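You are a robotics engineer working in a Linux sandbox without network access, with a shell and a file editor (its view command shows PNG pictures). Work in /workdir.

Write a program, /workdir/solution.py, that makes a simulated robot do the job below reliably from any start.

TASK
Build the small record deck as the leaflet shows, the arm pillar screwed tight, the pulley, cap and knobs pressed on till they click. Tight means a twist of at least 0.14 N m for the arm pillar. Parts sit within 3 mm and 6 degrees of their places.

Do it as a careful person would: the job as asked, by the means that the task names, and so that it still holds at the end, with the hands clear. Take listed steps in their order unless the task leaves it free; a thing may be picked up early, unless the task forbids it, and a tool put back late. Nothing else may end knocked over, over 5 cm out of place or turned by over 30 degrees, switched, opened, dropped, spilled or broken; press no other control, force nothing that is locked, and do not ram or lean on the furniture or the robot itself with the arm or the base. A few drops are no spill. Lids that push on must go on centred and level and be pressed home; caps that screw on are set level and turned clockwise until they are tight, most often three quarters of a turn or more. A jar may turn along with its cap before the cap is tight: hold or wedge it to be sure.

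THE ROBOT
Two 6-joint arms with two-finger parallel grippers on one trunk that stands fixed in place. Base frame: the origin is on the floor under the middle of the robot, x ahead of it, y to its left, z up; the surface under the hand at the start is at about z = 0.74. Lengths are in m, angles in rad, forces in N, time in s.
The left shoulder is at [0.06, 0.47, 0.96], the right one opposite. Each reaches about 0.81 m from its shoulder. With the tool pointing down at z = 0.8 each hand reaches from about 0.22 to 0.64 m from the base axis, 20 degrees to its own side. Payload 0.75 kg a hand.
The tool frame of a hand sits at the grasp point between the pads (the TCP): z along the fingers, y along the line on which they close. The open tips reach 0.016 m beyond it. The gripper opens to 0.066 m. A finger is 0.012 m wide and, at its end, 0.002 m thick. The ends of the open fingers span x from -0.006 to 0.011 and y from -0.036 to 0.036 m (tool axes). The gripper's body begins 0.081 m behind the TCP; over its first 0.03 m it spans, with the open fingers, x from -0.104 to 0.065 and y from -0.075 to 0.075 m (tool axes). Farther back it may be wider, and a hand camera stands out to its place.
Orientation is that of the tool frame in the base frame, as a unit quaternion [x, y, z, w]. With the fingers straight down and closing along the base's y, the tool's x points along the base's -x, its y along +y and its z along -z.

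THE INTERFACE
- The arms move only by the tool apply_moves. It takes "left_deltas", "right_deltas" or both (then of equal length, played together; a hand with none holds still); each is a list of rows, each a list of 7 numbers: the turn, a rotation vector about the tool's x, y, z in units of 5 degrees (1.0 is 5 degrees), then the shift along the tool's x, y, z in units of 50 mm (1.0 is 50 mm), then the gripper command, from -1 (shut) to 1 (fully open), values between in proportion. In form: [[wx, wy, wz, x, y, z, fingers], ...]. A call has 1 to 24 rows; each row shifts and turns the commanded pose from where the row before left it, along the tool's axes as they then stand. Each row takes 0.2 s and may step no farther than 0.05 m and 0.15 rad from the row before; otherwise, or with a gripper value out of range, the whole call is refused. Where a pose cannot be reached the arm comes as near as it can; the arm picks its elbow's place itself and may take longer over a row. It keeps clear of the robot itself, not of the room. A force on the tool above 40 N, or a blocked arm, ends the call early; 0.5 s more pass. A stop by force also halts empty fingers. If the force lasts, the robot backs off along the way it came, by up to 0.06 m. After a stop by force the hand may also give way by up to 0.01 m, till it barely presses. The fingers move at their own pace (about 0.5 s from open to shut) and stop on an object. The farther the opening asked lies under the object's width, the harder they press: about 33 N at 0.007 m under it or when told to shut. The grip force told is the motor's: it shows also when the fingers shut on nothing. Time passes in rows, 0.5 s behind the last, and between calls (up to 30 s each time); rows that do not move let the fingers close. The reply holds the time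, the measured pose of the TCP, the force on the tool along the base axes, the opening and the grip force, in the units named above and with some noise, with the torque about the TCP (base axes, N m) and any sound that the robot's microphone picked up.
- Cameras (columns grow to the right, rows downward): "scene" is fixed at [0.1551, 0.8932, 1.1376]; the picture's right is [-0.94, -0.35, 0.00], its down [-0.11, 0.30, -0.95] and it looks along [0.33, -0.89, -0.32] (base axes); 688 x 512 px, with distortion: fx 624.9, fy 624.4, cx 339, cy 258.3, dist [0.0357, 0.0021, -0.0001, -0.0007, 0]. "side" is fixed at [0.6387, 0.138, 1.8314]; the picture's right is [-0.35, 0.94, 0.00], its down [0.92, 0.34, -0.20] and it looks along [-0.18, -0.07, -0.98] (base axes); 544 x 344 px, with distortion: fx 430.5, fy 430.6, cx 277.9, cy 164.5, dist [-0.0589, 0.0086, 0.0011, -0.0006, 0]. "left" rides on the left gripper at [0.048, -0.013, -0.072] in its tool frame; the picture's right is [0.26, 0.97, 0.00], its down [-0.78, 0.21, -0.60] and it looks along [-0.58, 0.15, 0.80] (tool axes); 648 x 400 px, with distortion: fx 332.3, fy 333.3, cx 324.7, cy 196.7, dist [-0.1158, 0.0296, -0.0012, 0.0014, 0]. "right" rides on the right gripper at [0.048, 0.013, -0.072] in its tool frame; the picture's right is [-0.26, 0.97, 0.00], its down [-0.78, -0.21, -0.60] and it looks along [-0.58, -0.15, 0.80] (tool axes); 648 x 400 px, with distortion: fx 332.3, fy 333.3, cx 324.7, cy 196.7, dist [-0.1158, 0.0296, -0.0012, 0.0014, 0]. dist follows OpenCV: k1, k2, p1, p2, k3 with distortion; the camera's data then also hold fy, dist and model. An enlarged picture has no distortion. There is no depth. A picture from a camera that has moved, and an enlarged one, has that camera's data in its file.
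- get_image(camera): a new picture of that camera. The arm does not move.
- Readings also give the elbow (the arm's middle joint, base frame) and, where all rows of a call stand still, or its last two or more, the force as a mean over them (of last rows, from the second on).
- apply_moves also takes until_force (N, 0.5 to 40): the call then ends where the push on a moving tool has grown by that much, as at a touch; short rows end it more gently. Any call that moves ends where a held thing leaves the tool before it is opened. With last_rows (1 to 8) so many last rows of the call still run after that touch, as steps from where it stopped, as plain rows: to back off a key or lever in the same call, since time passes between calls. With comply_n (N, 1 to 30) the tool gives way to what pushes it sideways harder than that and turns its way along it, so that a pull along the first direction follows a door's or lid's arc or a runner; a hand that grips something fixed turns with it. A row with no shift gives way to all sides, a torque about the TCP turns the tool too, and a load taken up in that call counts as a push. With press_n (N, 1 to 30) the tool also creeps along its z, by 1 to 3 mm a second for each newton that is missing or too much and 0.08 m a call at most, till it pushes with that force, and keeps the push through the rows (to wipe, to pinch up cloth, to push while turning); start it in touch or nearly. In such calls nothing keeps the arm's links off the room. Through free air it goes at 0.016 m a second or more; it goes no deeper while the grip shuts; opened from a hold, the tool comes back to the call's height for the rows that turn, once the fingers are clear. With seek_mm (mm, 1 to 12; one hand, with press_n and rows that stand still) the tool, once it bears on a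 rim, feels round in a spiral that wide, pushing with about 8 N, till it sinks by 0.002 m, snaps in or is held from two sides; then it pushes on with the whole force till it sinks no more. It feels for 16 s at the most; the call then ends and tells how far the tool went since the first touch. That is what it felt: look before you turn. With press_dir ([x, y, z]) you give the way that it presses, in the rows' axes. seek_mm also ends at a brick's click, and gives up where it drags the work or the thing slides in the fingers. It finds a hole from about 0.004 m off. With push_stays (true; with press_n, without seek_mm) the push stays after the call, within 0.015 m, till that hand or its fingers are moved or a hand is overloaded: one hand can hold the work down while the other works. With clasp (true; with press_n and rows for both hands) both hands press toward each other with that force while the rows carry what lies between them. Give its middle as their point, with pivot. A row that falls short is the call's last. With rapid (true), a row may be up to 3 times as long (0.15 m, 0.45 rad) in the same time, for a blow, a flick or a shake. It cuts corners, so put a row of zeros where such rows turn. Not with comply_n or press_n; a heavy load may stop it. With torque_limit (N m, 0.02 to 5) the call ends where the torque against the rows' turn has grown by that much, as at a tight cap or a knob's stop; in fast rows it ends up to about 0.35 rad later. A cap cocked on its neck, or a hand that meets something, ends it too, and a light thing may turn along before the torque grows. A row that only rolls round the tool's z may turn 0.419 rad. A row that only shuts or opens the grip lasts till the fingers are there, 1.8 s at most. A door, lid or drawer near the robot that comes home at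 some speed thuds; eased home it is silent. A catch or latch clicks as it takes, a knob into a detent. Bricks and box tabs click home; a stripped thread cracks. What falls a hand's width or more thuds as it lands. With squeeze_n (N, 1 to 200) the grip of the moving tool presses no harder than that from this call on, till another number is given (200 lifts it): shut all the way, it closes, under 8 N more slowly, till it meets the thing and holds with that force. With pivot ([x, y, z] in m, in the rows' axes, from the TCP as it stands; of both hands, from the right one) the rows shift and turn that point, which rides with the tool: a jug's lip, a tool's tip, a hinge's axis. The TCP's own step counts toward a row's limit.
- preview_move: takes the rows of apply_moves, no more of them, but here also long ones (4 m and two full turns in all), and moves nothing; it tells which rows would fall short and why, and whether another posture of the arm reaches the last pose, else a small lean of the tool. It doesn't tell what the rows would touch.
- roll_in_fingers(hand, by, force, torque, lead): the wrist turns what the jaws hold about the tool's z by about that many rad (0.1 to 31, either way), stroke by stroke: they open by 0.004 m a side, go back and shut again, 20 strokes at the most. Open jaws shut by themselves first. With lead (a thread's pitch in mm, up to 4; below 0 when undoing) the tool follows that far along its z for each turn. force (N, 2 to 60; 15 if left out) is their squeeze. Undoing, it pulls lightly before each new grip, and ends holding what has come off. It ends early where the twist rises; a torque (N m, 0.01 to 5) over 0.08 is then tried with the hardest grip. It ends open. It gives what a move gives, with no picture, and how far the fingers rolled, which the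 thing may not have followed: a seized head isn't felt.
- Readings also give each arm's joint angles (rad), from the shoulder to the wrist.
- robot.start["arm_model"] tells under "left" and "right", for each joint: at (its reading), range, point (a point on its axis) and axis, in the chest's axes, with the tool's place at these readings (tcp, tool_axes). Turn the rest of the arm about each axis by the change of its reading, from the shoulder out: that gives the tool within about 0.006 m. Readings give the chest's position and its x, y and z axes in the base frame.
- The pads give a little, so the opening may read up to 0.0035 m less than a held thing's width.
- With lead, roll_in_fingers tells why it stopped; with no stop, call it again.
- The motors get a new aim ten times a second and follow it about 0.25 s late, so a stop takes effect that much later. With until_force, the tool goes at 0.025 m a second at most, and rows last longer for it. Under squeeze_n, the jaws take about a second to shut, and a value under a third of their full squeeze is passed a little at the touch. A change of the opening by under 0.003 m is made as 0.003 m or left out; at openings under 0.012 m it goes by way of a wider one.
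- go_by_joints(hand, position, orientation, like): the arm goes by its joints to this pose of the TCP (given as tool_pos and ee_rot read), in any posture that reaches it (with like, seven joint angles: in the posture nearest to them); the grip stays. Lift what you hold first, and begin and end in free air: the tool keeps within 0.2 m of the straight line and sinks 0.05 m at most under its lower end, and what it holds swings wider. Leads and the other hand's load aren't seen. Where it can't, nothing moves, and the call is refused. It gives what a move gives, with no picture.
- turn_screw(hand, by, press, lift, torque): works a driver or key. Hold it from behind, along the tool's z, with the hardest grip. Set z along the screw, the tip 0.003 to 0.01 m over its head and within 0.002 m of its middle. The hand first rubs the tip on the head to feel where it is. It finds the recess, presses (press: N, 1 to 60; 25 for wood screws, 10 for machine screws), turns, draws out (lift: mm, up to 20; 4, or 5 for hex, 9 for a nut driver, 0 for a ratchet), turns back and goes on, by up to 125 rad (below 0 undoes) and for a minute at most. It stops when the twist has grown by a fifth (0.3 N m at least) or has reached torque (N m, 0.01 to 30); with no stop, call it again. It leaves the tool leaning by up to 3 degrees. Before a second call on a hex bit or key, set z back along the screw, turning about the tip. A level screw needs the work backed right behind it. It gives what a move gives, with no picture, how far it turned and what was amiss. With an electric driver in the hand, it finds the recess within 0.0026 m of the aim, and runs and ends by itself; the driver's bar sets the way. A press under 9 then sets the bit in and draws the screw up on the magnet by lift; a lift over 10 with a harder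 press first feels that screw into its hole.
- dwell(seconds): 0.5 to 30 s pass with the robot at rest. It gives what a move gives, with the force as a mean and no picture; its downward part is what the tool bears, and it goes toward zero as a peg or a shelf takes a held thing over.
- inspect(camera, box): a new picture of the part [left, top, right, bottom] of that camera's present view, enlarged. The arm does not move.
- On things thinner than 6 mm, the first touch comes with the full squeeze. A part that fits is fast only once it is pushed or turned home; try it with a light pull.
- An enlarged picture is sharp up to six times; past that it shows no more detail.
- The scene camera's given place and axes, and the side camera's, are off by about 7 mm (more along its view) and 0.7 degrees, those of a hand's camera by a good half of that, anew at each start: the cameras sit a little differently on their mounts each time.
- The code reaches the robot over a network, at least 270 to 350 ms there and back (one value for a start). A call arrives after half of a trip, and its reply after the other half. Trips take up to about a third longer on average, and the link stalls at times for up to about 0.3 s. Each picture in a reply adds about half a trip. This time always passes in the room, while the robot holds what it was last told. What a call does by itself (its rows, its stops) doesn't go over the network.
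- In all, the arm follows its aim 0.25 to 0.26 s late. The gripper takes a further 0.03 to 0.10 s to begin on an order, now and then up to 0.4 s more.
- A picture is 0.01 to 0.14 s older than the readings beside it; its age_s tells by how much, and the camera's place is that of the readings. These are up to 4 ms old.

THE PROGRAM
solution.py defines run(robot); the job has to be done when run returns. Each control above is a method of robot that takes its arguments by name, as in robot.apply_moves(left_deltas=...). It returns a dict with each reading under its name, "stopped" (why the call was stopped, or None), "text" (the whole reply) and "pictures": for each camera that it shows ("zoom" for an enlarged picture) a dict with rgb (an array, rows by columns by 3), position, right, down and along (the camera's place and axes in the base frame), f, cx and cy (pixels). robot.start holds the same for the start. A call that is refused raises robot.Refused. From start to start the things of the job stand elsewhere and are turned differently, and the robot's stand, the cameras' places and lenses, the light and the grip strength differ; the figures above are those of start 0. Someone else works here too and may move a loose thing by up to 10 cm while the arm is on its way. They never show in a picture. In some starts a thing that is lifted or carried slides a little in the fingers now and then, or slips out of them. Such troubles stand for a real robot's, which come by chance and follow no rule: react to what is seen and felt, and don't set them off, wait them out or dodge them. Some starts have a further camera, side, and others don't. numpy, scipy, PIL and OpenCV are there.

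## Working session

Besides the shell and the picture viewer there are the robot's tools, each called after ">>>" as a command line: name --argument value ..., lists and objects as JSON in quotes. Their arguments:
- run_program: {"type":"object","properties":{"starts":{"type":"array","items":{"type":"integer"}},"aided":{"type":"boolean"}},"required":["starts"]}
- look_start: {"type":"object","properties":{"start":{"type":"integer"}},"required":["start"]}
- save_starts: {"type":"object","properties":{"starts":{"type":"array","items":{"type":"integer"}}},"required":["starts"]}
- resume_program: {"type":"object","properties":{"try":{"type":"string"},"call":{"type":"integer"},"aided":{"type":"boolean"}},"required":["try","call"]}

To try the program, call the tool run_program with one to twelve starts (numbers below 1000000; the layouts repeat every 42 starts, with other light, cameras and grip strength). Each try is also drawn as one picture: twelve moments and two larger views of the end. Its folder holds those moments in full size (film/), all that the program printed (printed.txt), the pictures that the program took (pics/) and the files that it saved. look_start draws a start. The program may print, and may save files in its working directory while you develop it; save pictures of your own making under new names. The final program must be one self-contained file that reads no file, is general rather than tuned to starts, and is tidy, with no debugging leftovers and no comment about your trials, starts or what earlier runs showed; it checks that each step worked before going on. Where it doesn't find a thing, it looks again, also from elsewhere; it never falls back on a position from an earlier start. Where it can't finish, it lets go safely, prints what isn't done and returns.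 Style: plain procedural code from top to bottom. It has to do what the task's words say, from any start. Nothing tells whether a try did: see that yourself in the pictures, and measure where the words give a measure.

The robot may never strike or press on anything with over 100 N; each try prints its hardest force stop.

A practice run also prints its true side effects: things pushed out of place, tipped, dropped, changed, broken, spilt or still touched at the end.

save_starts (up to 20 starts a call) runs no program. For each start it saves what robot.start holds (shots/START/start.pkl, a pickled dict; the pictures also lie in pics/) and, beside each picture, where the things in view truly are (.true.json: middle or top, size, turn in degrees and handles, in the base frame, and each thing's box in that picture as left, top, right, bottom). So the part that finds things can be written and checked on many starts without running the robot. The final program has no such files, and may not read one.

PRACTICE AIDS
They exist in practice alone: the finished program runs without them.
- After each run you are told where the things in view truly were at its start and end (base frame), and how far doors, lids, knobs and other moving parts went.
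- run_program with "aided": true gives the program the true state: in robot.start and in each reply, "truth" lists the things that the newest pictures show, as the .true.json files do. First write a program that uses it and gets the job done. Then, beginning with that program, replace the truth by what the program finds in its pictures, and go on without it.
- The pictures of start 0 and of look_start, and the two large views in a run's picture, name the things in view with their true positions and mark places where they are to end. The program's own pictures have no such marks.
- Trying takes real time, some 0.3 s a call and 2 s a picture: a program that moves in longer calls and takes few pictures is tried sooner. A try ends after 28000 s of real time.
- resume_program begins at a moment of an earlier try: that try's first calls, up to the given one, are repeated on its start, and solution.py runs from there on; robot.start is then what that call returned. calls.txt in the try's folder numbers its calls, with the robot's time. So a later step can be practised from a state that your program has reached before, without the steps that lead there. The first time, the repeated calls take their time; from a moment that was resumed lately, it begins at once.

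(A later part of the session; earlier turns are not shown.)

```bash
cd /workdir; cat src/f_*.py src/g_*.py
```

```text
# ---------------------------------------------------------------- moving
# Friction keeps each joint anywhere in a band round its command. An arm's `lag` is how far each joint reads
# above its command while it turns upward; turning downward it reads a band's width higher.

FRICTION_BAND = np.array([6, 44, 14, 4, 7, 6]) * 0.001
USUAL_LAG = np.array([-2.5, 8, -3, -2, -3, -2.5]) * 0.001
STIFFNESS = 1450  # Newtons that the tool presses with for each metre that its command lies beyond what it touches.
FULL_GAP = 0.066
PARKED = np.array([0, -0.45, 1.75, 0, 1.5, 0])


def take_reading(reading):
    S.reading = reading
    S.clicks += any(word in line for line in reading.get("text", "").splitlines() if "heard" in line
                    for word in ("snap", "click"))
    for arm in S.arms:
        arm.q = joints_at(arm, read_tool(arm), np.delete(reading[arm.name + "_joint angles"], 2) * JOINT_SIGNS[arm.name])
        arm.gap = reading[arm.name + "_finger_gap"]
    return reading


def read_tool(arm):
    return frame(S.reading[arm.name + "_tool_pos"], Rotation.from_quat(S.reading[arm.name + "_ee_rot"]).as_matrix())


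def force_on(arm):
    return np.array(S.reading[arm.name + "_ft_force"])


def guess_command(arm):
    """Infers the command from the readings, after a call that has moved it by itself."""
    force = force_on(arm)
    push = -force * np.clip(1 - 5 / (norm(force) + 1e-9), 0, 1) / STIFFNESS
    turn = joints_for(arm, shifted(chain(arm, arm.q)[0], push)) - arm.q
    arm.aim = arm.q + turn - arm.lag - FRICTION_BAND * (1 - np.clip(turn / 0.003, -1, 1)) / 2


def send_rows(arm, rows, **options):
    rows = [[float(value) for value in row] + [float(2 * arm.opening / FULL_GAP - 1)] for row in rows]
    return take_reading(S.robot.apply_moves(**{arm.name + "_deltas": rows}, **options))


def interrupted():
    return bool(S.reading["stopped"]) or "out of reach" in S.reading["text"]


def command(arm, aims, **options):
    """Commands these joint angles, a row each; false if the call was cut short."""
    rows = []
    for aim in aims:
        step = inv(chain(arm, arm.aim)[0]) @ chain(arm, aim)[0]
        parts = int(max(norm(step[:3, 3]) / 0.045, norm(rotvec(step[:3, :3])) / 0.14)) + 1
        poses = [chain(arm, q)[0] for q in np.linspace(arm.aim, aim, parts + 1)]
        steps = [inv(a) @ b for a, b in zip(poses, poses[1:])]
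        rows += [np.r_[rotvec(s[:3, :3]) / (5 * DEG), s[:3, 3] / 0.05] for s in steps]
        arm.aim = aim
    for first in range(0, len(rows), 24):
        send_rows(arm, rows[first:first + 24], **options)
        if interrupted():
            guess_command(arm)
            return False
    return True


def learn_lag(arm, way, gain):
    """Updates the lag of the joints that have just turned this way (1, -1 or 0 for each)."""
    strain = arm.q - arm.aim
    edge = strain - FRICTION_BAND * (way < 0)
    arm.lag = np.clip(arm.lag + gain * (way != 0) * (edge - arm.lag), strain - FRICTION_BAND, strain)


def follow(arm, path, free=True, **options):
    """Leads the joints through these readings, taking up the friction band wherever one turns back."""
    start = arm.q
    lag, aims, last = np.clip(start - arm.aim, arm.lag, arm.lag + FRICTION_BAND), [], start
    way = np.zeros(6)
    for q in path:
        moving = np.abs(q - last) > 0.0004
        way, last = np.where(moving, np.sign(q - last), way), np.where(moving, q, last)
        aims.append(q - np.where(way > 0, arm.lag, np.where(way < 0, arm.lag + FRICTION_BAND, lag)))
    if not command(arm, aims, **options):
        return False
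    if free:
        learn_lag(arm, way * (np.abs(path - start).max(0) > 0.002), 0.85)
    return True


def paced(arm, path, stride):
    """The path cut into rows of about this length, with shorter ones at both ends."""
    poses = [chain(arm, q)[0] for q in path]
    steps = [twist_between(a, b) for a, b in zip(poses, poses[1:])]
    run = np.r_[0, np.cumsum([max(norm(s[:3]), 0.25 * norm(s[3:])) + 1e-9 for s in steps])]
    count = int(run[-1] / stride) + 1
    strides = np.r_[0.4, np.ones(count), 0.4, 0.12, 0.04] if run[-1] > 2 * MM else np.ones(1)
    marks = np.cumsum(strides) / strides.sum() * run[-1]
    return np.array([np.interp(marks, run, joint) for joint in np.transpose(path)]).T


def straight_path(arm, T):
    here = true_tool(arm)
    step = twist_between(here, T)
    return [arm.q] + [reading_for(arm, nudged(here, step * share)) for share in np.linspace(0, 1, 9)[1:]]


def glide(arm, T, stride=0.012, free=True, **options):
    """Takes the tool to T on a straight line; false if the call was cut short."""
    path = np.array(straight_path(arm, T))
    if ((path[-1] < JOINT_LOW - 0.12) | (path[-1] > JOINT_HIGH + 0.06)).any() or np.abs(np.diff(path, axis=0)).max() > 0.5:
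        raise Setback("a pose is out of the arm's reach")
    return follow(arm, paced(arm, path, stride), free, **options)


CUBE = np.stack(np.meshgrid(*[np.linspace(-1, 1, 21)] * 3), -1).reshape(-1, 3)


def nudge(arm, point, shift, way, free=True, **options):
    """Shifts a point that rides with the tool by a few millimetres, most exactly across `way`.

    Small turns are followed unevenly, so the command is only shifted: as far as it takes with the joints' friction."""
    tool, axes, points = chain(arm, arm.q)
    per_shift = np.linalg.inv(np.c_[np.cross(axes, tool[:3, 3] - points), axes].T)[:, :3]
    lever, weights = np.cross(axes, carry(tool, point) - points), np.eye(3) - 0.7 * np.outer(way, way)
    best = shift
    for span in (7 * MM, 0.8 * MM):
        tries = best + span * CUBE
        strain = arm.q - arm.aim - tries @ per_shift.T
        turns = np.clip(strain, arm.lag, arm.lag + FRICTION_BAND) - strain
        pick = ((((turns @ lever - shift) @ weights) ** 2).sum(1) + 0.01 * ((tries - shift) ** 2).sum(1)).argmin()
        best, turn = tries[pick], turns[pick]
    aimed = chain(arm, arm.aim)[0]
    arm.aim = joints_for(arm, shifted(aimed, best))
    send_rows(arm, [np.r_[0, 0, 0, best @ aimed[:3, :3] / 0.1]] * 2, **options)
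    if interrupted():
        guess_command(arm)
        return False
    if free:
        learn_lag(arm, np.sign(turn) * (np.abs(turn) > 0.0005), 0.5)
    return True


def must(done):
    if not done:
        raise Setback("the arm was stopped")


def miss_of(arm, T, point, way):
    """How far the point lies from where it would with the tool at T: across `way`, and short along it."""
    miss = carry(T, point) - carry(true_tool(arm), point)
    return miss - way * (miss @ way), float(miss @ way)


def close_in(arm, T, point, way, gap, tolerance):
    """Creeps along `way` toward the tool pose T, no nearer than the gap, till the point is in line with its place."""
    for _ in range(7):
        across, short = miss_of(arm, T, point, way)
        note('close', None, None, [], np.r_[across, short - gap] * 1000)
        if norm(across) < tolerance and short < gap + 3.5 * MM:
            return
        step = np.clip(short - gap, 0, max(2 * MM, short - gap - 3 * MM)) - np.clip(gap - short - 2 * MM, 0, None)
        must(nudge(arm, point, 0.85 * across + way * step, way))


def push(arm, shift):
    """Shifts the command, whether or not the tool can follow."""
    count, aimed = int(norm(shift) / 0.005) + 2, chain(arm, arm.aim)[0]
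    arm.aim = joints_for(arm, shifted(aimed, shift))
    send_rows(arm, [np.r_[0, 0, 0, shift @ aimed[:3, :3] / 0.05 / count]] * count)
    if interrupted():
        guess_command(arm)


def set_fingers(arm, opening):
    arm.opening = float(np.clip(opening, 0, FULL_GAP))
    send_rows(arm, np.zeros((2, 6)))


def travel(arm, goal):
    """Swings the joints to these readings, in an arch high enough to clear everything."""
    points = hand_points(max(arm.gap, arm.opening))[0]
    if arm.held:
        points = np.r_[points, carry(arm.grasp, skin(arm.held.shape, 8 * MM))]
    ground = ground_map(bodies())
    share = np.linspace(0, 1, 61)[:, None]
    arch = np.minimum(1, 7 * np.minimum(share, 1 - share)) * np.array([0, -1, 0, 0, 0, 0])
    across = np.clip(1.2 * share - 0.1, 0, 1)
    best = None
    for height in np.arange(0, 0.65, 0.05):
        path = arm.q + (across if height else share) * (goal - arm.q) + height * arch
        free = clearance(ground, np.array([true_tool(arm, q) for q in path]), points, ROOMY)
        lack = (np.minimum(0.015, min(free[0], free[-1]) - 0.004) - free).max()
        if best is None or lack < best[0]:
            best = (lack, path)
        if lack <= 0:
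            break
    if not follow(arm, paced(arm, best[1], 0.022 if arm.held else 0.032)):
        raise Setback("the arm was stopped on its way")


def park(arm):
    if np.abs(arm.q - PARKED).max() > 0.1:
        travel(arm, PARKED)


def go(arm, T):
    """Takes the tool to T through free space, with the other arm out of the way."""
    for other in S.arms:
        if other is not arm:
            park(other)
    travel(arm, reading_for(arm, T))


# ---------------------------------------------------------------- looking and calibrating

SIGHT_SLOPE = 27 * DEG  # The middle of what the fingers leave free, as an angle from the tool's axis.
CALIBRATION_VIEWS = ((0.3, 0, 0.6, 0), (0.27, -0.9, 0.5, 0.35), (0.24, -1.7, 0.3, 0.3), (0.22, 0, 0.95, 0),
                     (0.26, 0.9, 0.5, -0.35), (0.24, 1.7, 0.3, -0.3), (0.2, 0, 0.55, 0))
VIEW_SPREADS = np.r_[[0.3 * MM] * 3, [0.12 * DEG] * 3]


def tool_turned(azimuth, tilt, lean=0.0):
    """The tool's axes with the fingers tilted from straight down toward the azimuth and leant sideways."""
    return rot(EZ * azimuth) @ rot(-EY * tilt) @ rot(EX * lean) @ np.diag([-1.0, 1, -1])


def outlook(arm, tool):
    """What the hand's camera would have before it with the tool at this pose."""
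    view = SimpleNamespace(**vars(arm.lens), arm=arm, pan=np.eye(4), carried=[(fingers(arm.gap), np.eye(4))])
    view.carried += [(arm.held.shape, arm.grasp)] if arm.held else []
    place_view(view, tool)
    return view


def shot(arm, points=None):
    """A picture from a hand's camera: its whole view, or an enlarged part round these points."""
    view = outlook(arm, true_tool(arm))
    if points is None:
        picture = S.robot.get_image(camera=arm.name)["pictures"][arm.name]
        arm.q = joints_at(arm, given_camera(picture) @ inv(arm.given_mount), arm.q)
    else:
        pixels, size = project(view, points)[0], np.array(view.rgb.shape[1::-1])
        half = size / 2 * np.clip((np.ptp(pixels, axis=0) / size).max() * 1.1 + 0.03, 0.25, 0.95)
        middle = np.clip((pixels.min(0) + pixels.max(0)) / 2, half, size - half)
        box = [int(value) for value in np.r_[middle - half, middle + half]]
        picture = S.robot.inspect(camera=arm.name, box=box)["pictures"]["zoom"]
        camera = chain(arm, arm.q)[0] @ arm.given_mount
        arm.q = joints_at(arm, frame(picture["position"], camera[:3, :3]) @ inv(arm.given_mount), arm.q)
        view.pan = frame(R=(inv(chain(arm, arm.q)[0] @ arm.given_mount) @ given_camera(picture))[:3, :3])
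    view = SimpleNamespace(**{**vars(view), **vars(make_view(picture)), "q": arm.q})
    place_view(view, true_tool(arm))
    return view


def place_view(view, tool):
    view.tool, view.pose = tool, tool @ view.arm.mount @ view.pan
    view.blockers = [(shape, tool @ T) for shape, T in view.carried]


def facing(view, things):
    """The view with these further things hiding what lies behind them."""
    return SimpleNamespace(**{**vars(view), "blockers": view.blockers + things})


def fit_mount(arm, views):
    """Finds how the camera sits on the hand from its pictures of the open fingers."""
    views = [SimpleNamespace(**{**vars(view), "pose": arm.given_mount, "blockers": []}) for view in views]
    shape, eye = finger_edges(arm.gap), arm.given_mount[:3, 3]
    lever = np.eye(6)
    lever[:3, 3:] = np.cross(eye, np.eye(3))
    prior = lever.T @ stiffness(3 * MM, 0.25 * DEG) @ lever
    fits = [fit_pose(shape, frame(T[:3, 3]), views, prior, np.array([3, 2, 1, 0.7, 0.5, 0.3]) * MM, np.eye(4))
            for view in views for _, T in shift_search(shape, np.eye(4), view, 10 * MM, 0.7 * MM, 2)]
    arm.mount = inv(max(fits, key=lambda fit: fit.score).pose) @ arm.given_mount


def sighting_slopes(arm, q, point):
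    """How a thing at this point, seen from the hand, seems to shift and turn with each term of the calibration."""
    tool, axes, points = chain(arm, q + joint_errors(arm, q, S.calibration))
    joints = np.c_[np.cross(axes, point - points), axes].T
    turns = np.c_[np.cross(tool[:3, :3].T, point - tool[:3, 3]), tool[:3, :3].T].T
    slopes = np.zeros((6, len(S.calibration)))
    slopes[:, arm.state] = np.c_[joints, joints[:, 1:] * gravity_levers(arm, q),
                                 np.r_[tool[:3, :3], np.zeros((3, 3))], turns]
    return slopes


PLINTH_SLOPES = np.c_[np.zeros((6, 2 * len(ARM_SPREADS))), np.eye(6)[:, [0, 1, 2, 5]]]


def view_jitter(view, point):
    """The covariance that play in the joints adds to a pose measured from the hand."""
    lever = np.eye(6)
    lever[:3, 3:] = np.cross(point - view.tool[:3, 3], np.eye(3))
    return lever @ np.diag(VIEW_SPREADS ** 2) @ lever.T


def solve_calibration():
    """Fits the calibration to all sightings of the plinth; odd ones count for little."""
    mean, prior = S.prior[0], np.linalg.inv(S.prior[1])
    for tolerance in (3000, 300, 30, 30):
        information, gradient = prior.copy(), prior @ (mean - S.calibration)
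        for seen in S.sightings:
            miss = twist_between(plinth_pose(), true_tool(seen.arm, seen.q) @ seen.in_hand)
            slopes = PLINTH_SLOPES - sighting_slopes(seen.arm, seen.q, plinth_pose()[:3, 3])
            weighted = slopes.T @ seen.weight / (1 + miss @ seen.weight @ miss / tolerance)
            information, gradient = information + weighted @ slopes, gradient + weighted @ miss
        S.doubt = np.linalg.inv(information)
        S.calibration = S.calibration + S.doubt @ gradient


def loosen_plinth(shift, turn):
    """Allows for the plinth having been moved by about this much since it was last seen."""
    more = np.zeros(len(S.calibration))
    more[PLINTH_STATE] = shift, shift, 0, turn
    S.doubt = (S.doubt + S.doubt.T) / 2 + np.diag(more ** 2)
    S.prior, S.sightings = (S.calibration.copy(), S.doubt), []


def sight_plinth(view, things=()):
    """Fits the plinth in a view, feeds that into the calibration and lays the view where the plinth says it was."""
    shape, expected = SHAPES["plinth"], plinth_pose()
    place_view(view, true_tool(view.arm, view.q))
    slopes, jitter = PLINTH_SLOPES - sighting_slopes(view.arm, view.q, expected[:3, 3]), view_jitter(view, expected[:3, 3])
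    spread, clear = slopes @ S.doubt @ slopes.T + jitter, facing(view, list(things))
    fit = fit_near(shape, expected, clear, (spread + spread.T) / 2)
    if S.parts:
        note('plinth', None, fit, [clear], expected)
    if fit.score < 0.42 or fit.count < 60:
        return False
    free = fit_pose(shape, fit.pose, [clear], stiffness(10 * MM, 0.1), [0.3 * MM])
    S.sightings = [seen for seen in S.sightings if seen.rgb is not view.rgb] + [SimpleNamespace(
        arm=view.arm, q=view.q, rgb=view.rgb, in_hand=inv(view.tool) @ free.pose,
        weight=np.linalg.inv(np.linalg.inv(free.information) + jitter))]
    solve_calibration()
    place_view(view, plinth_pose() @ inv(fit.pose) @ view.tool)
    return True


def fit_near(shape, expected, view, spread):
    """The best fit of a shape whose pose is known to within this covariance, from several starting poses."""
    prior = np.linalg.inv(spread)
    corners = carry(expected, shape.corners) - expected[:3, 3]
    reach = np.sqrt(np.trace(spread[:3, :3]) + np.trace(spread[3:, 3:]) * (corners ** 2).sum(1).mean() / 2)
    starts = [expected]
    if reach > 2.5 * MM:
        draws = np.random.default_rng(0).multivariate_normal(np.zeros(6), spread, int(min(60, reach / (0.6 * MM))))
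        found = [hit for draw in draws for hit in shift_search(shape, nudged(expected, draw), view, 2 * reach, 2 * MM)]
        starts += [T for _, T in sorted(found, key=lambda hit: -hit[0])[:6]]
    widths = [w * MM for w in (4, 2.5, 1.5, 1, 0.7, 0.4, 0.3) if w * MM < 1.5 * reach + 0.5 * MM]
    return max((fit_pose(shape, T, [view], prior, widths, expected) for T in starts), key=lambda fit: fit.score)


def search_plinth(view, tilt):
    """The best fit of the plinth wherever it stands in this view, whose axes may be off by about `tilt`."""
    shape, found = SHAPES["plinth"], []
    height = TABLE_HEIGHT + BOARD_THICKNESS + PLINTH_TOP
    for x in (0.42, 0.48, 0.54):
        for y in (-0.15, -0.05, 0.05):
            for turn in np.arange(0, np.pi, 5 * DEG):
                found += shift_search(shape, frame((x, y, height), rot(EZ * turn)), view, 0.04, 4 * MM)
    widths, prior = np.array([8, 5, 3, 2, 1.2, 0.8, 0.5]) * MM, stiffness(0.03, (tilt, tilt, 0.1))
    fits = []
    for _, T in sorted(found, key=lambda hit: -hit[0])[:20]:
        for turn in (0, np.pi):
            flat = frame(on_level(view, project(view, T[:3, 3])[0], height)[0], rot(EZ * (heading(T[:3, 0]) + turn)))
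            fits.append(fit_pose(shape, flat, [view], prior, widths))
    return max(fits, key=lambda fit: fit.score * min(1, fit.count / 200))


def viewpoint(arm, ground, target, distance, turn, slope, lean=0.0):
    """The free tool pose nearest to one that sees the target from this far, with the line of sight this far
    turned from the arm's own heading and sloped from the vertical."""
    outward, options = heading(target - arm.shoulder), []
    sight = np.array([-np.sin(SIGHT_SLOPE), 0, np.cos(SIGHT_SLOPE)])
    for more_turn in (0, -0.4, 0.4, -0.8, 0.8, -1.3, 1.3):
        for more_slope in np.arange(-0.3, 0.8, 0.1):
            for farther in (0, 0.03, 0.07):
                R = tool_turned(outward + turn + more_turn, slope + more_slope - SIGHT_SLOPE, lean)
                T = frame(target - R @ (arm.mount[:3, 3] + sight * (distance + farther)), R)
                options.append((abs(more_turn) + 2 * abs(more_slope) + 10 * farther, T))
    poses = np.array([T for _, T in sorted(options, key=lambda option: option[0])])
    poses = poses[within_reach(arm, poses, 0.03)]
    poses = poses[clearance(ground, poses, hand_points(FULL_GAP)[0], ROOMY) > 0.012]
    return poses[0] if len(poses) else None


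def look_from(arm, T, points=None):
    arm.opening = FULL_GAP
    go(arm, T)
    return shot(arm, points)


def start_up(robot):
    S.robot, S.reading, S.board, S.parts, S.arms = robot, robot.start, None, [], []
    S.random, S.clicks = np.random.default_rng(0), 0
    for n, name in enumerate(("left", "right")):
        arm = SimpleNamespace(name=name, shoulder=SHOULDERS[name], held=None, grasp=None, opening=FULL_GAP,
                              state=slice(n * len(ARM_SPREADS), (n + 1) * len(ARM_SPREADS)))
        arm.lens = make_view(robot.start["pictures"][name])
        arm.given_mount = arm.mount = inv(read_tool(arm)) @ arm.lens.pose
        S.arms.append(arm)
    S.calibration = np.r_[np.zeros(2 * len(ARM_SPREADS)), 0.48, 0, TABLE_HEIGHT + BOARD_THICKNESS + PLINTH_TOP, 0]
    S.doubt = np.diag(np.r_[ARM_SPREADS, ARM_SPREADS, PLINTH_SPREADS] ** 2)
    loosen_plinth(0, 0)
    take_reading(robot.start)
    for arm in S.arms:
        arm.lag, arm.aim = USUAL_LAG.copy(), arm.q - USUAL_LAG - FRICTION_BAND / 2


def calibrate():
    """Finds the plinth and, from many views of it, how far each arm's readings are off."""
    coarse = search_plinth(make_view(S.robot.start["pictures"]["scene"]), 0.012).pose
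    S.calibration[PLINTH_STATE] = coarse[0, 3], coarse[1, 3], S.calibration[PLINTH_STATE][2], heading(coarse[:3, 0])
    loosen_plinth(0, 0)
    views = []
    for arm in S.arms[::-1]:
        poses = [viewpoint(arm, ground_map(bodies()), plinth_pose()[:3, 3], *way) for way in CALIBRATION_VIEWS]
        own = [look_from(arm, T) for T in poses if T is not None]
        fit_mount(arm, own)
        views += own
        for view in own:
            sight_plinth(view)
    for view in views:
        sight_plinth(view)
    return views


def fit_board(views, starts):
    views = [facing(view, [(SHAPES["plinth"], plinth_pose())]) for view in views]
    prior, widths = stiffness((0.05, 0.05, 0.002), (0.001, 0.001, 0.03)), np.array([16, 10, 6, 3, 1.5, 0.8]) * MM
    S.board = max((fit_pose(BOARD, T, views, prior, widths, spacing=12) for T in starts), key=lambda fit: fit.score).pose


def shown(view, points):
    pixels, depth = project(view, points)
    seen = in_picture(view, pixels) & (depth > 0.02)
    seen[seen] = unblocked(view, points[seen])
    return seen


def survey(points, earlier=()):
    """Takes pictures till, with the earlier ones, they show each of these points from near and from several sides."""
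    ground, things, options = ground_map(bodies()), bodies()[2:], []

    def covered(view):
        pixels = project(view, points)[0]
        return shown(facing(view, things), points) & in_picture(view, pixels, 30) & (
            np.linalg.norm(points - view.pose[:3, 3], axis=1) < 0.34)

    for target in points[np.unique(np.round(points[:, :2] / 0.09), axis=0, return_index=True)[1]]:
        for arm in S.arms:
            for turn in (-0.8, 0, 0.8) if norm((target - arm.shoulder)[:2]) < 0.72 else ():
                T = viewpoint(arm, ground, target, 0.23, turn + S.random.uniform(-0.2, 0.2), 0.4)
                options += [] if T is None else [(arm, T, covered(outlook(arm, T)))]
    counts, chosen = sum((covered(view) for view in earlier), np.zeros(len(points))), []
    while options:
        gains = [(0.3 ** counts)[seen & (counts < 3)].sum() for _, _, seen in options]
        if max(gains) < min(3.0, 0.03 * len(points)):
            break
        chosen.append(options.pop(int(np.argmax(gains))))
        counts += chosen[-1][2]
    views = []
    for arm in sorted(S.arms, key=lambda arm: -np.abs(arm.q - PARKED).max()):
        poses = [T for own, T, _ in chosen if own is arm]
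        while poses:
            nearest = np.argmin([np.abs((reading_for(arm, T) - arm.q) * (4, 3, 3, 1, 1, 1)).max() for T in poses])
            views.append(look_from(arm, poses.pop(nearest)))
            sight_plinth(views[-1], things[1:])
    return views


def table_points(middle=None, radius=0.0):
    """Points a little above the ground, on and round the board: all of them, or those near a place."""
    points = carry(S.board, np.mgrid[-450:451:20, -190:191:20, 0:1].reshape(3, -1).T * MM)
    points[:, 2] = height_at(fixed_ground(), points) + 8 * MM
    return points if middle is None else points[np.linalg.norm((points - middle)[:, :2], axis=1) < radius]


def look_round():
    """Calibrates the arms, finds the board and returns views of all that lies round it."""
    views = calibrate()
    under = shifted(frame(plinth_pose()[:3, 3], rot(EZ * -np.pi / 2)), -EZ * PLINTH_TOP)
    fit_board(views, [shifted(under, (x, y, 0)) for x in (-0.06, -0.02, 0.02, 0.06) for y in (-0.06, -0.02, 0.02, 0.06)])
    views += survey(table_points(), views)
    fit_board(views, [S.board])
    return views
```

```bash
cd /workdir; cat src/h_*.py src/i_*.py src/j_*.py
```

```text
# ---------------------------------------------------------------- the parts, their places and the ways to hold them
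# A grip is (middle, closing axis, width) in the part's frame. A grasp is a tool pose in that frame. A stance is a way
# in which the part can lie on level ground.

UPRIGHT, INVERTED, LYING, SIDEWAYS = np.eye(3), rot(EX * np.pi), rot(EX * np.pi / 2), rot(EY * np.pi / 2)
GRASP_TILTS = np.array([0, 10, 18, 25, 32, 38, 42, 45, 48, 54, 65, 78, 90]) * DEG
PAD_POINTS = np.array([(3, 0, 4), (3.3, 0, 8), (3.6, 0, 11)]) * MM
FINGER_ROOM = 12 * MM


def grasps_of(shape, grips):
    grasps = []
    tilts = np.unique(wrap(np.r_[GRASP_TILTS, -GRASP_TILTS, np.pi - GRASP_TILTS, np.pi + GRASP_TILTS]).round(6))
    for middle, closing, width in grips:
        points = hand_points(width * MM + FINGER_ROOM / 2)[0]
        first = -EY if abs(closing[2]) > 0.5 else -EZ
        for tilt in tilts if closing[2] == 0 else [0]:
            along = rot(closing * tilt) @ first
            R = np.c_[np.cross(closing, along), closing, along]
            for shallow, pad in enumerate(PAD_POINTS):
                T = frame(np.array(middle) * MM - R @ pad, R)
                if not hidden(shape.solids, carry(T, points), T[:3, 3] - 5 * along, -0.7 * MM).any():
                    grasps.append((T, width * MM, 0.06 * shallow ** 1.5))
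    poses, widths, costs = (np.array(column) for column in zip(*grasps))
    return SimpleNamespace(poses=poses, widths=widths, costs=costs)


def make_part(name, label, colour, seat, depth, grips, stances, turns=36, two_faced=False, base=None, way=-EZ, mouth=(0, 0, 0),
              fastening=None):
    """`seat` is the part's final pose in the frame of its base (a part's name, or else the plinth). It gets there by
    sliding `depth` millimetres along `way`, `mouth` first. It looks the same after any of `turns` equal turns."""
    shape = SHAPES[name]
    middle = (shape.corners.min(0) + shape.corners.max(0)) / 2
    symmetries = [frame(R=rot(EZ * 2 * np.pi * n / turns)) for n in range(turns)]
    if two_faced:
        symmetries += [T @ frame(2 * middle, INVERTED) for T in symmetries]
    return SimpleNamespace(
        name=name, label=label, colour=colour, core=max(shape.solids, key=lambda solid: np.ptp(solid.corners, axis=0).prod()),
        shape=shape, middle=middle, skin=skin(shape, 5 * MM), seat=seat, depth=depth * MM,
        radius=np.linalg.norm(shape.corners - middle, axis=1).max(), grasps=grasps_of(shape, grips), stances=stances,
        symmetries=np.array(symmetries), round=turns > 4, two_faced=two_faced, base=base, way=way, mouth=np.array(mouth) * MM,
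        fastening=fastening, stands=name not in ("spindle", "rest"), mishaps=0, places=None, clicks=0, pose=None, mounted=False,
        fastened=False, done=False, last_seen=None)


def seat_at(place, height=0, R=None):
    return frame((np.array(place) + EZ * height) * MM, R)


def round_grips(height, width, length):
    return [((0, 0, height), EY, width)] + [((0, 0, length / 2), way, length) for way in (EZ, -EZ)]


def both_ways(middle, closing, width):
    return [(middle, closing, width), (middle, -closing, width)]


def list_parts():
    """The parts in the leaflet's order."""
    any_way = (UPRIGHT, INVERTED, LYING)
    box_ways = (UPRIGHT, SIDEWAYS, SIDEWAYS.T, INVERTED, LYING, LYING.T)
    hub_grips = [grip for turn in (-40, -20, 0, 20, 40) for grip in both_ways((0, 0, 9), rot(EZ * turn * DEG) @ EX, 22)]
    return [
        make_part("pulley", "motor pulley", "brass", seat_at(MOTOR_SHAFT, 1.5), 9.5, round_grips(9, 14, 15), any_way,
                  fastening="click"),
        make_part("idler", "idler wheel", "red", seat_at(IDLER_POST, 3), 13, round_grips(7.5, 40, 12), (UPRIGHT, LYING),
                  two_faced=True),
        make_part("spindle", "spindle", "metal", seat_at(BEARING, -24), 24, [((0, 0, 34), EY, 28)], (LYING, UPRIGHT)),
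        make_part("platter", "platter", "cork", seat_at(BEARING, 2), 28, [((0, 0, 30), EY, 37)], (UPRIGHT,), mouth=(0, 0, 16)),
        make_part("rest", "arm rest", "cream", seat_at(SOCKET, -10), 10, [((0, 0, 31), EX, 18), ((0, 0, 31), EY, 12)],
                  (LYING, SIDEWAYS, UPRIGHT), turns=2),
        make_part("pillar", "arm pillar", "black", seat_at(STUD), 14, [((0, 0, 14), EY, 26)], (UPRIGHT, LYING),
                  fastening="screw"),
        make_part("arm", "tone arm", "metal", seat_at(STUD, 24), 25, hub_grips, (UPRIGHT,), turns=1),
        make_part("cap", "pivot cap", "orange", seat_at((0, 0, 16)), 9, round_grips(8, 19, 14), any_way, base="arm",
                  fastening="click"),
        make_part("headshell", "headshell", "black", seat_at((0, -116, -6)), 13, both_ways((0, -3, 14), EX, 16), box_ways,
                  turns=1, base="arm", way=EY, mouth=(0, 15, 14)),
        make_part("counterweight", "counterweight", "metal", seat_at((0, 25.5, 8), R=LYING.T), 23.5,
                  [((0, 0, 0), EY, 24), ((0, 0, 0), EZ, 18)], (LYING, UPRIGHT), two_faced=True, base="arm", way=-EY,
                  mouth=(0, 0, -9)),
        make_part("weight", "record weight", "brass", seat_at((0, 0, 34)), 10, round_grips(9, 40, 16), any_way, base="platter"),
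        *[make_part("knob", label, "cream", seat_at(shaft, 2), 10, round_grips(9, 22, 16), any_way, fastening="click")
          for label, shaft in zip(("speed knob", "volume knob"), KNOB_SHAFTS)]]


def part_named(name):
    return next(part for part in S.parts if part.name == name)


def base_pose(part):
    return plinth_pose() if part.base is None else pose_of(part_named(part.base))


def resting(part, R, place):
    """The part's pose when it lies turned like this with its middle over a place on the ground."""
    return frame(place - np.r_[(R @ part.middle)[:2], (part.shape.corners @ R[2]).min()], R)


def headings(part, stance, count):
    """The stance turned about the vertical, as far as that makes a difference."""
    return [stance] if part.round and abs(stance[2, 2]) > 0.9 else [
        rot(EZ * 2 * np.pi * n / count) @ stance for n in range(count)]


# ---------------------------------------------------------------- planning
# A part goes to its seat in one grasp, or by way of put-downs that let it change hands or be turned over.

BACK_OFF, LIFT = 0.035, 0.04
FAIR_COST = 1.2


def list_liberties():
    """Ways of bending a grasp in a tight place, the mildest first: (cost, change of the tool's pose, finger room)."""
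    pad = frame(PAD_POINTS[1])
    turns = [(0, np.zeros(3))] + [(angle / 12, axis * angle * side * DEG) for side in (-1, 1)
                                  for axis, angle in ((EX, 10), (EZ, 14), (EX, 18), (EX, 26))]
    return sorted([(cost + 0.2 * abs(aside) + 0.2 * back + 0.05 * (12 - room),
                    frame((aside * MM, 0, -back * MM)) @ pad @ frame(R=rot(turn)) @ inv(pad), room * MM)
                   for cost, turn in turns for aside in (0, -2.5, 2.5) for back in (0, 2.5) for room in (12, 6)],
                  key=lambda liberty: liberty[0])


LIBERTIES = list_liberties()


def reach_margin(arm, T):
    q = joints_for(arm, T) - S.calibration[arm.state][:6]
    return np.minimum(q - JOINT_LOW, JOINT_HIGH - q).min(-1)


def moved(poses, shifts):
    poses = poses.copy()
    poses[..., :3, 3] += shifts
    return poses


def tool_costs(arm, tools, gap, ground, run_in):
    """What speaks against each of these tool poses, which the held part reaches by sliding along `run_in`."""
    costs, live = np.full(len(tools), np.inf), np.flatnonzero(tools[:, 2, 2] < -0.35)
    stages = np.array([tools[live], moved(tools[live], -BACK_OFF * tools[live, :3, 2]), moved(tools[live], -run_in)])
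    margin = np.minimum(reach_margin(arm, stages).min(0), reach_margin(arm, moved(stages[2], EZ * 0.01)))
    points, maps = hand_points(gap)
    good = margin > 0
    for every in (12, 1):
        good[good] = clearance(ground, stages[:, good], points[::every], maps[::every]).min(0) > 0.3 * MM
    free = clearance(ground, stages[:, good], points, maps + 1).min(0)
    costs[live[good]] = (0.25 * (1 + stages[0, good, 2, 2]) + 4 * np.clip(0.25 - margin[good], 0, None) ** 2
                         + np.interp(free, np.array([-20, -2, 0, 3]) * MM, (1.0, 0.6, 0.2, 0))
                         + 0.02 * np.abs(joints_for(arm, stages[0, good])[:, 5]))
    return costs


def grasp_costs(part, grasps, pose, ground, run_in=-EZ * LIFT, liberty=LIBERTIES[0]):
    """For each arm and grasp: the least cost of holding the part at this pose, and the tool pose that has it."""
    tools = pose @ part.symmetries @ (grasps.poses @ liberty[1])[:, None]
    costs = np.zeros((len(S.arms),) + tools.shape[:2])
    for n, arm in enumerate(S.arms):
        for width in set(grasps.widths):
            alike = tools[grasps.widths == width]
            costs[n, grasps.widths == width] = tool_costs(
                arm, alike.reshape(-1, 4, 4), width + liberty[2], ground, run_in).reshape(alike.shape[:2])
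    return costs.min(2) + liberty[0], tools[np.arange(len(tools)), costs.argmin(2)]


def seat_costs(part, grasps, ground):
    run_in = base_pose(part)[:3, :3] @ part.way * (part.depth + 0.008)
    costs, tools = grasp_costs(part, grasps, base_pose(part) @ part.seat, ground, run_in)
    return 2 * costs, tools


def free_spots(part, ground):
    """Level places with room for the part, first those that both arms reach best."""
    spots = []
    for height in (S.board[2, 3], plinth_pose()[2, 3]):
        room = cv2.distanceTransform((np.abs(ground[EXACT] - height) < 0.7 * MM).astype(np.uint8), cv2.DIST_L2, 5) * MM
        grid = np.argwhere(room[::8, ::8] > min(part.radius, 0.04) + 0.008) * 8
        spots.append(np.c_[grid * MM + MAP_CORNER, np.full(len(grid), height), np.minimum(room[tuple(grid.T)], 0.07)])
    spots, chosen = np.vstack(spots), []
    distances = np.array([np.linalg.norm(spots[:, :2] - arm.shoulder[:2], axis=1) for arm in S.arms])
    for unease in [distances.max(0)] * 4 + [np.abs(own - 0.5) for own in distances] * 2:
        unease = unease - 1.5 * spots[:, 3]
        for spot in chosen:
            unease = unease + (np.linalg.norm(spots[:, :3] - spot, axis=1) < 0.05)
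        chosen.append(spots[unease.argmin(), :3])
    return chosen


def stop_overs(part, ground):
    """The poses in which the part may be set down, each with the cost of getting from there to the seat, and that
    cost for each arm and grasp with the part in the hand."""
    places = []
    for spot in free_spots(part, ground):
        for stance in part.stances:
            for R in headings(part, stance, 12) if stance is not UPRIGHT or part.stands else []:
                pose = resting(part, R, spot)
                if clearance(ground, pose, part.skin, ROOMY) > -5 * MM:
                    places.append(SimpleNamespace(pose=pose, risk=1.3 if part.round and abs(R[2, 2]) < 0.5 else 1.0,
                                                  costs=grasp_costs(part, part.grasps, pose, ground)[0]))
    ahead = seat_costs(part, part.grasps, ground)[0]
    for _ in range(4):
        for place in places:
            place.ahead = place.risk + (place.costs + ahead + part.grasps.costs).min()
            ahead = np.minimum(ahead, place.costs + place.ahead)
    return places, ahead


def plan_pick(part):
    """The arm, tool pose and grasp with which the best way to the seat begins; None if there is no way."""
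    ground = ground_map(bodies([part]))
    ahead, places, best = seat_costs(part, part.grasps, ground)[0], None, None
    if not np.isfinite(ahead).any():
        return None
    for liberty in LIBERTIES:
        start, tools = grasp_costs(part, part.grasps, part.pose, ground, liberty=liberty)
        start = start + part.grasps.costs + part.mishaps
        if places is None and (start + ahead).min() > FAIR_COST:
            places, ahead = stop_overs(part, ground)
        n, grasp = np.unravel_index((start + ahead).argmin(), ahead.shape)
        if (start + ahead)[n, grasp] < (best.cost if best else np.inf):
            held = inv(tools[n, grasp] @ inv(liberty[1])) @ part.pose
            best = SimpleNamespace(arm=S.arms[n], tool=tools[n, grasp], grasp=grasp, part_in_hand=held, width=part.grasps.widths[grasp],
                                   room=liberty[2], cost=(start + ahead)[n, grasp], own_cost=start[n, grasp], places=places)
        if best and best.own_cost < liberty[0] + 0.6:
            break
    return best


def plan_place(arm, places):
    """Where the held part goes next: the tool's pose, and whether that is at the part's seat. None if nowhere."""
    part, n, ground = arm.held, S.arms.index(arm), ground_map(bodies())
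    grasps = SimpleNamespace(poses=inv(arm.grasp)[None], widths=np.array([arm.gap]))
    costs, tools = seat_costs(part, grasps, ground)
    options = [(costs[n, 0], tools[n, 0], True)]
    if costs[n, 0] > FAIR_COST:
        for place in places or stop_overs(part, ground)[0]:
            costs, tools = grasp_costs(part, grasps, place.pose, ground)
            options.append((costs[n, 0] + min(place.ahead, 20), tools[n, 0], False))
    cost, tool, final = min(options, key=lambda option: option[0])
    return (tool, final) if np.isfinite(cost) else None


# ---------------------------------------------------------------- finding the parts
# Colours are judged against the board's green, as ranges of log(red / green), log(blue / green) and log(brightness).

COLOURS = {
    "black": ((0.04, 0.22), (0.03, 0.22), (-3, -0.35)), "brass": ((0.12, 0.36), (-0.7, -0.13), (-1.2, 1)),
    "cream": ((0.11, 0.22), (-0.11, 0.02), (-0.45, 0.9)), "metal": ((0.05, 0.18), (0.07, 0.28), (-1.4, 1)),
    "orange": ((0.48, 1.2), (-0.9, -0.17), (-1.2, 0.7)), "red": ((0.42, 1.3), (-0.05, 0.25), (-1.6, 0.3)),
    "cork": ((0.28, 0.45), (-0.3, -0.1), (-0.6, 0.5)), "hole": ((-0.1, 1.2), (-0.9, 0.3), (-3, -0.75))}
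COLOUR_SOFTNESS = np.array([0.035, 0.04, 0.15])
SEARCH_STEP = 2 * MM


def learn_green(views):
    """Notes how the board looks in each hand's camera."""
    board = carry(S.board, np.mgrid[-380:381:10, -150:151:10, 0:1].reshape(3, -1).T * MM)
    for arm in S.arms:
        seen = np.vstack([sample(view.levels[0], project(view, board[shown(view, board)])[0])
                          for view in views if view.arm is arm])
        greenness = np.log((seen[:, 1] + 12) ** 2 / (seen[:, 0] + 12) / (seen[:, 2] + 12))
        arm.green = np.median(seen[greenness > np.percentile(greenness, 50)], axis=0)


def colour_map(view, colour):
    """How well each pixel matches the colour, from 0 to 1."""
    if colour not in view.cache:
        ratio = np.log((cv2.GaussianBlur(view.levels[0], (0, 0), 1) + 12) / (view.arm.green + 12))
        tint = np.dstack([ratio[..., 0] - ratio[..., 1], ratio[..., 2] - ratio[..., 1], ratio.mean(2)])
        miss = (tint - np.clip(tint, *np.transpose(COLOURS[colour]))) / COLOUR_SOFTNESS
        view.cache[colour] = np.exp(-0.5 * (miss ** 2).sum(2)).astype(np.float16)
    return view.cache[colour]


def colour_charts(views, colours):
    """Maps of where the views agree on each colour with edges nearby, at three heights over the ground."""
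    points = carry(S.board, np.moveaxis(np.mgrid[-510:510:3, -222:222:3, 0:1][..., 0], 0, -1) * MM)
    points[..., 2] = height_at(fixed_ground(), points)
    raised = points + EZ * np.array([9, 20, 33]).reshape(3, 1, 1, 1) * MM
    charts, total = {colour: np.zeros(raised.shape[:3]) for colour in colours}, np.full(raised.shape[:3], 0.1)
    for view in views:
        distance = np.linalg.norm(raised - view.pose[:3, 3], axis=3)
        seen = distance < 0.45
        seen[seen] = shown(view, raised[seen])
        column, row = np.round(project(view, raised[seen])[0]).astype(int).T
        weight = (0.25 / np.maximum(distance[seen], 0.2)) ** 3
        busy = np.minimum(0.15 + 4 * cv2.GaussianBlur(edge_maps(view, 0).max(0), (0, 0), 4), 1)[row, column]
        total[seen] += weight
        for colour in colours:
            charts[colour][seen] += weight * busy * colour_map(view, colour)[row, column]
    return {colour: chart / total for colour, chart in charts.items()}, points


def likely_places(part, charts, points):
    """The places where a patch of the part's colour and size stands out, the clearest first."""
    size = (0.65 if part.colour == "red" else 0.5) * part.core.bound / (3 * MM)
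    standing_out = np.max([cv2.GaussianBlur(chart, (0, 0), size) - 0.8 * cv2.GaussianBlur(chart, (0, 0), 2.5 * size)
                           for chart in charts[part.colour]], axis=0)
    peaks = (standing_out >= cv2.dilate(standing_out, np.ones((9, 9)))) & (standing_out > 0.12 * standing_out.max())
    return points[peaks][np.argsort(-standing_out[peaks])]


def visible_patches(shape, T, view):
    """The pixels and colours of the sample points on those faces of the shape that the view shows."""
    points, normals, colours = shape.patches
    eye = carry(inv(T), view.pose[:3, 3])
    seen = np.flatnonzero((unit(eye - points) * normals).sum(1) > 0.25)
    seen = seen[~hidden(shape.solids, points[seen], eye) & shown(view, carry(T, points[seen]))]
    return project(view, carry(T, points[seen]))[0], colours[seen]


def lookup(maps, layers, pixels):
    spots = np.clip(np.round(pixels).astype(int), 0, np.array(maps.shape[:0:-1]) - 1)
    return maps[layers, spots[..., 1], spots[..., 0]]


def colour_matches(shape, T, view, offsets):
    """How well each visible patch has its colour, for each of these offsets in the picture."""
    pixels, colours = visible_patches(shape, T, view)
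    matches = np.zeros((len(offsets), len(pixels)))
    for colour in set(colours):
        matches[:, colours == colour] = lookup(colour_map(view, colour)[None], 0, pixels[colours == colour] + offsets[:, None])
    return np.where(colours == "metal", 0.65 + 0.25 * matches, matches)  # Bare metal mirrors whatever is near.


def merit(edges, colours):
    return edges * (0.25 + 0.75 * colours)


def orientations(part, place):
    """The ways in which the part may lie at this place: level, or tipped over the board's edge."""
    turns = [R for stance in part.stances for R in headings(part, stance, 60 if part.name == "arm" else 18)]
    local = carry(inv(S.board), place)
    for axis, half in ((EX, 0.39), (EY, 0.16)):
        if abs(abs(local @ axis) - half) < 0.022 and part.radius < 0.05:
            hinge = np.cross(EZ, S.board[:3, :3] @ axis * np.sign(local @ axis))
            turns += [rot(hinge * tilt * DEG) @ R for R in turns[:19] for tilt in (18, 38)]
    return turns


def pose_guesses(part, views, place, reach, ground):
    """For each orientation, the best pose of the part on the ground within reach of the place; the best first."""
    steps = np.arange(-reach, reach + 1e-6, SEARCH_STEP)
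    shifts, guesses = np.array([(x, y, 0) for x in steps for y in steps]), []
    for R in orientations(part, place):
        T = frame((place - R @ part.core.centre) * (1, 1, 0), R)
        corners = carry(T, part.shape.corners)
        shifts[:, 2] = (height_at(ground, corners + shifts[:, None]) - corners[:, 2]).max(1)
        rise = EZ * np.median(shifts[:, 2])
        T, edges, colours = shifted(T, rise), [], []
        for view in views:
            _, pixels, normals, depth = visible_edges(part.shape, T, view, 3)
            if len(pixels) < 8:
                continue
            core = carry(T, part.core.centre)
            offsets = project(view, core + shifts - rise)[0] - project(view, core)[0]
            n = int(np.clip(np.round(np.log2(0.7 * SEARCH_STEP * view.f / np.median(depth))), 0, 4))
            every = len(pixels) // 60 + 1
            ways = np.round(np.arctan2(normals[::every, 1], normals[::every, 0]) / (np.pi / 8)).astype(int) % 8
            edges.append(lookup(edge_maps(view, n), ways, (pixels[::every] + offsets[:, None]) / 2 ** n + 1))
            colours.append(colour_matches(part.shape, T, view, offsets))
        if edges:
            edges, colours = np.hstack(edges), np.hstack(colours)
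            scores = merit(edges.sum(1) / (edges.shape[1] + 10), colours.sum(1) / (colours.shape[1] + 1))
            guesses.append((scores.max(), shifted(T, shifts[scores.argmax()] - rise)))
    return sorted(guesses, key=lambda guess: -guess[0])


def judge(part, pose, views):
    """The merit of a pose by its edges and the colours inside them; each view may be off by a millimetre or two."""
    fits = [fit_pose(part.shape, pose, [view], stiffness(1.5 * MM, 0.01), np.array([1.3, 0.8, 0.5]) * MM) for view in views]
    colours = np.hstack([colour_matches(part.shape, fit.pose, view, np.zeros((1, 2))) for fit, view in zip(fits, views)])
    counts = np.array([min(fit.count, 120) for fit in fits])
    edges = np.exp(counts @ np.log([fit.score + 0.01 for fit in fits]) / (counts.sum() + 1e-9))
    return merit(edges * counts.sum() / (counts.sum() + 10), colours.sum() / (colours.size + 1))


def about(T, point, prior):
    """A prior on the twist of a point of the thing, restated for the twist of the thing's frame."""
    lever = np.eye(6)
    lever[:3, 3:] = np.cross(T[:3, :3] @ point, np.eye(3))
    return lever.T @ prior @ lever


def refine(part, views, guess):
    prior = about(guess, part.middle, stiffness((4 * MM, 4 * MM, 2 * MM), (0.12, 0.12, 0.2)))
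    widths = np.array([4, 2.5, 2, 1.3, 1][0 if part.radius > 0.05 else 2:]) * MM
    fit = fit_pose(part.shape, guess, views, prior, widths)
    fit.merit = judge(part, fit.pose, views) * (0.9 if fit.pose[2, 2] < -0.7 and not part.two_faced else 1)
    return fit


def views_of(place, radius, views, things):
    """The nearest views that show the place, with only those blockers that may hide something within the radius."""
    found = []
    for view in sorted(views, key=lambda view: norm(view.pose[:3, 3] - place)):
        eye, near = view.pose[:3, 3], []
        for shape, T in view.blockers + things:
            offsets = carry(T, [solid.centre for solid in shape.solids]) - eye
            along = np.clip(offsets @ unit(place - eye), 0, norm(place - eye))
            aside = np.linalg.norm(offsets - np.outer(along, unit(place - eye)), axis=1) - radius * along / norm(place - eye)
            solids = [solid for solid, gap in zip(shape.solids, aside) if gap < solid.bound]
            near += [(SimpleNamespace(solids=solids), T)] if solids else []
        view = SimpleNamespace(**{**vars(view), "blockers": near})
        if len(found) < 5 and shown(view, place + EZ * np.array([[0.012], [0.02]])).any():
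            found.append(view)
    return found


def search_part(part, views, places, reach):
    """The best fit of the part near any of these places; None if no view shows them."""
    ground, things = fixed_ground(), bodies([part])[2:]
    sights = [views_of(place, part.radius * 1.5 + reach + 0.02, views, things) for place in places]
    guesses = [(score - 0.02 * rank, T, own) for place, own in zip(places, sights)
               for rank, (score, T) in enumerate(pose_guesses(part, own[:3], place, reach, ground)[:5])]
    fits = [refine(part, own, T) for _, T, own in sorted(guesses, key=lambda guess: -guess[0])[:10]]
    return max(fits, key=lambda fit: fit.merit, default=None)


def taken(place, part):
    """Whether another part is known to lie at this place."""
    return any(norm((carry(pose_of(other), other.core.centre) - place)[:2]) < 0.85 * other.core.bound
               for other in S.parts if other is not part and other.pose is not None)


def find_parts(views):
    """Looks for all parts whose place isn't known in these views, the bulkiest first."""
    missing = sorted([part for part in S.parts if part.pose is None], key=lambda part: -part.radius)
    charts, points = colour_charts([facing(view, bodies()[2:]) for view in views], {part.colour for part in missing})
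    for part in missing:
        places = [place for place in likely_places(part, charts, points) if not taken(place, part)]
        fit = search_part(part, views, places[:10 if part.colour == "metal" else 5], 14 * MM + 0.1 * part.core.bound)
        part.fit = fit
        if fit and fit.merit > 0.17:
            part.pose = fit.pose
```

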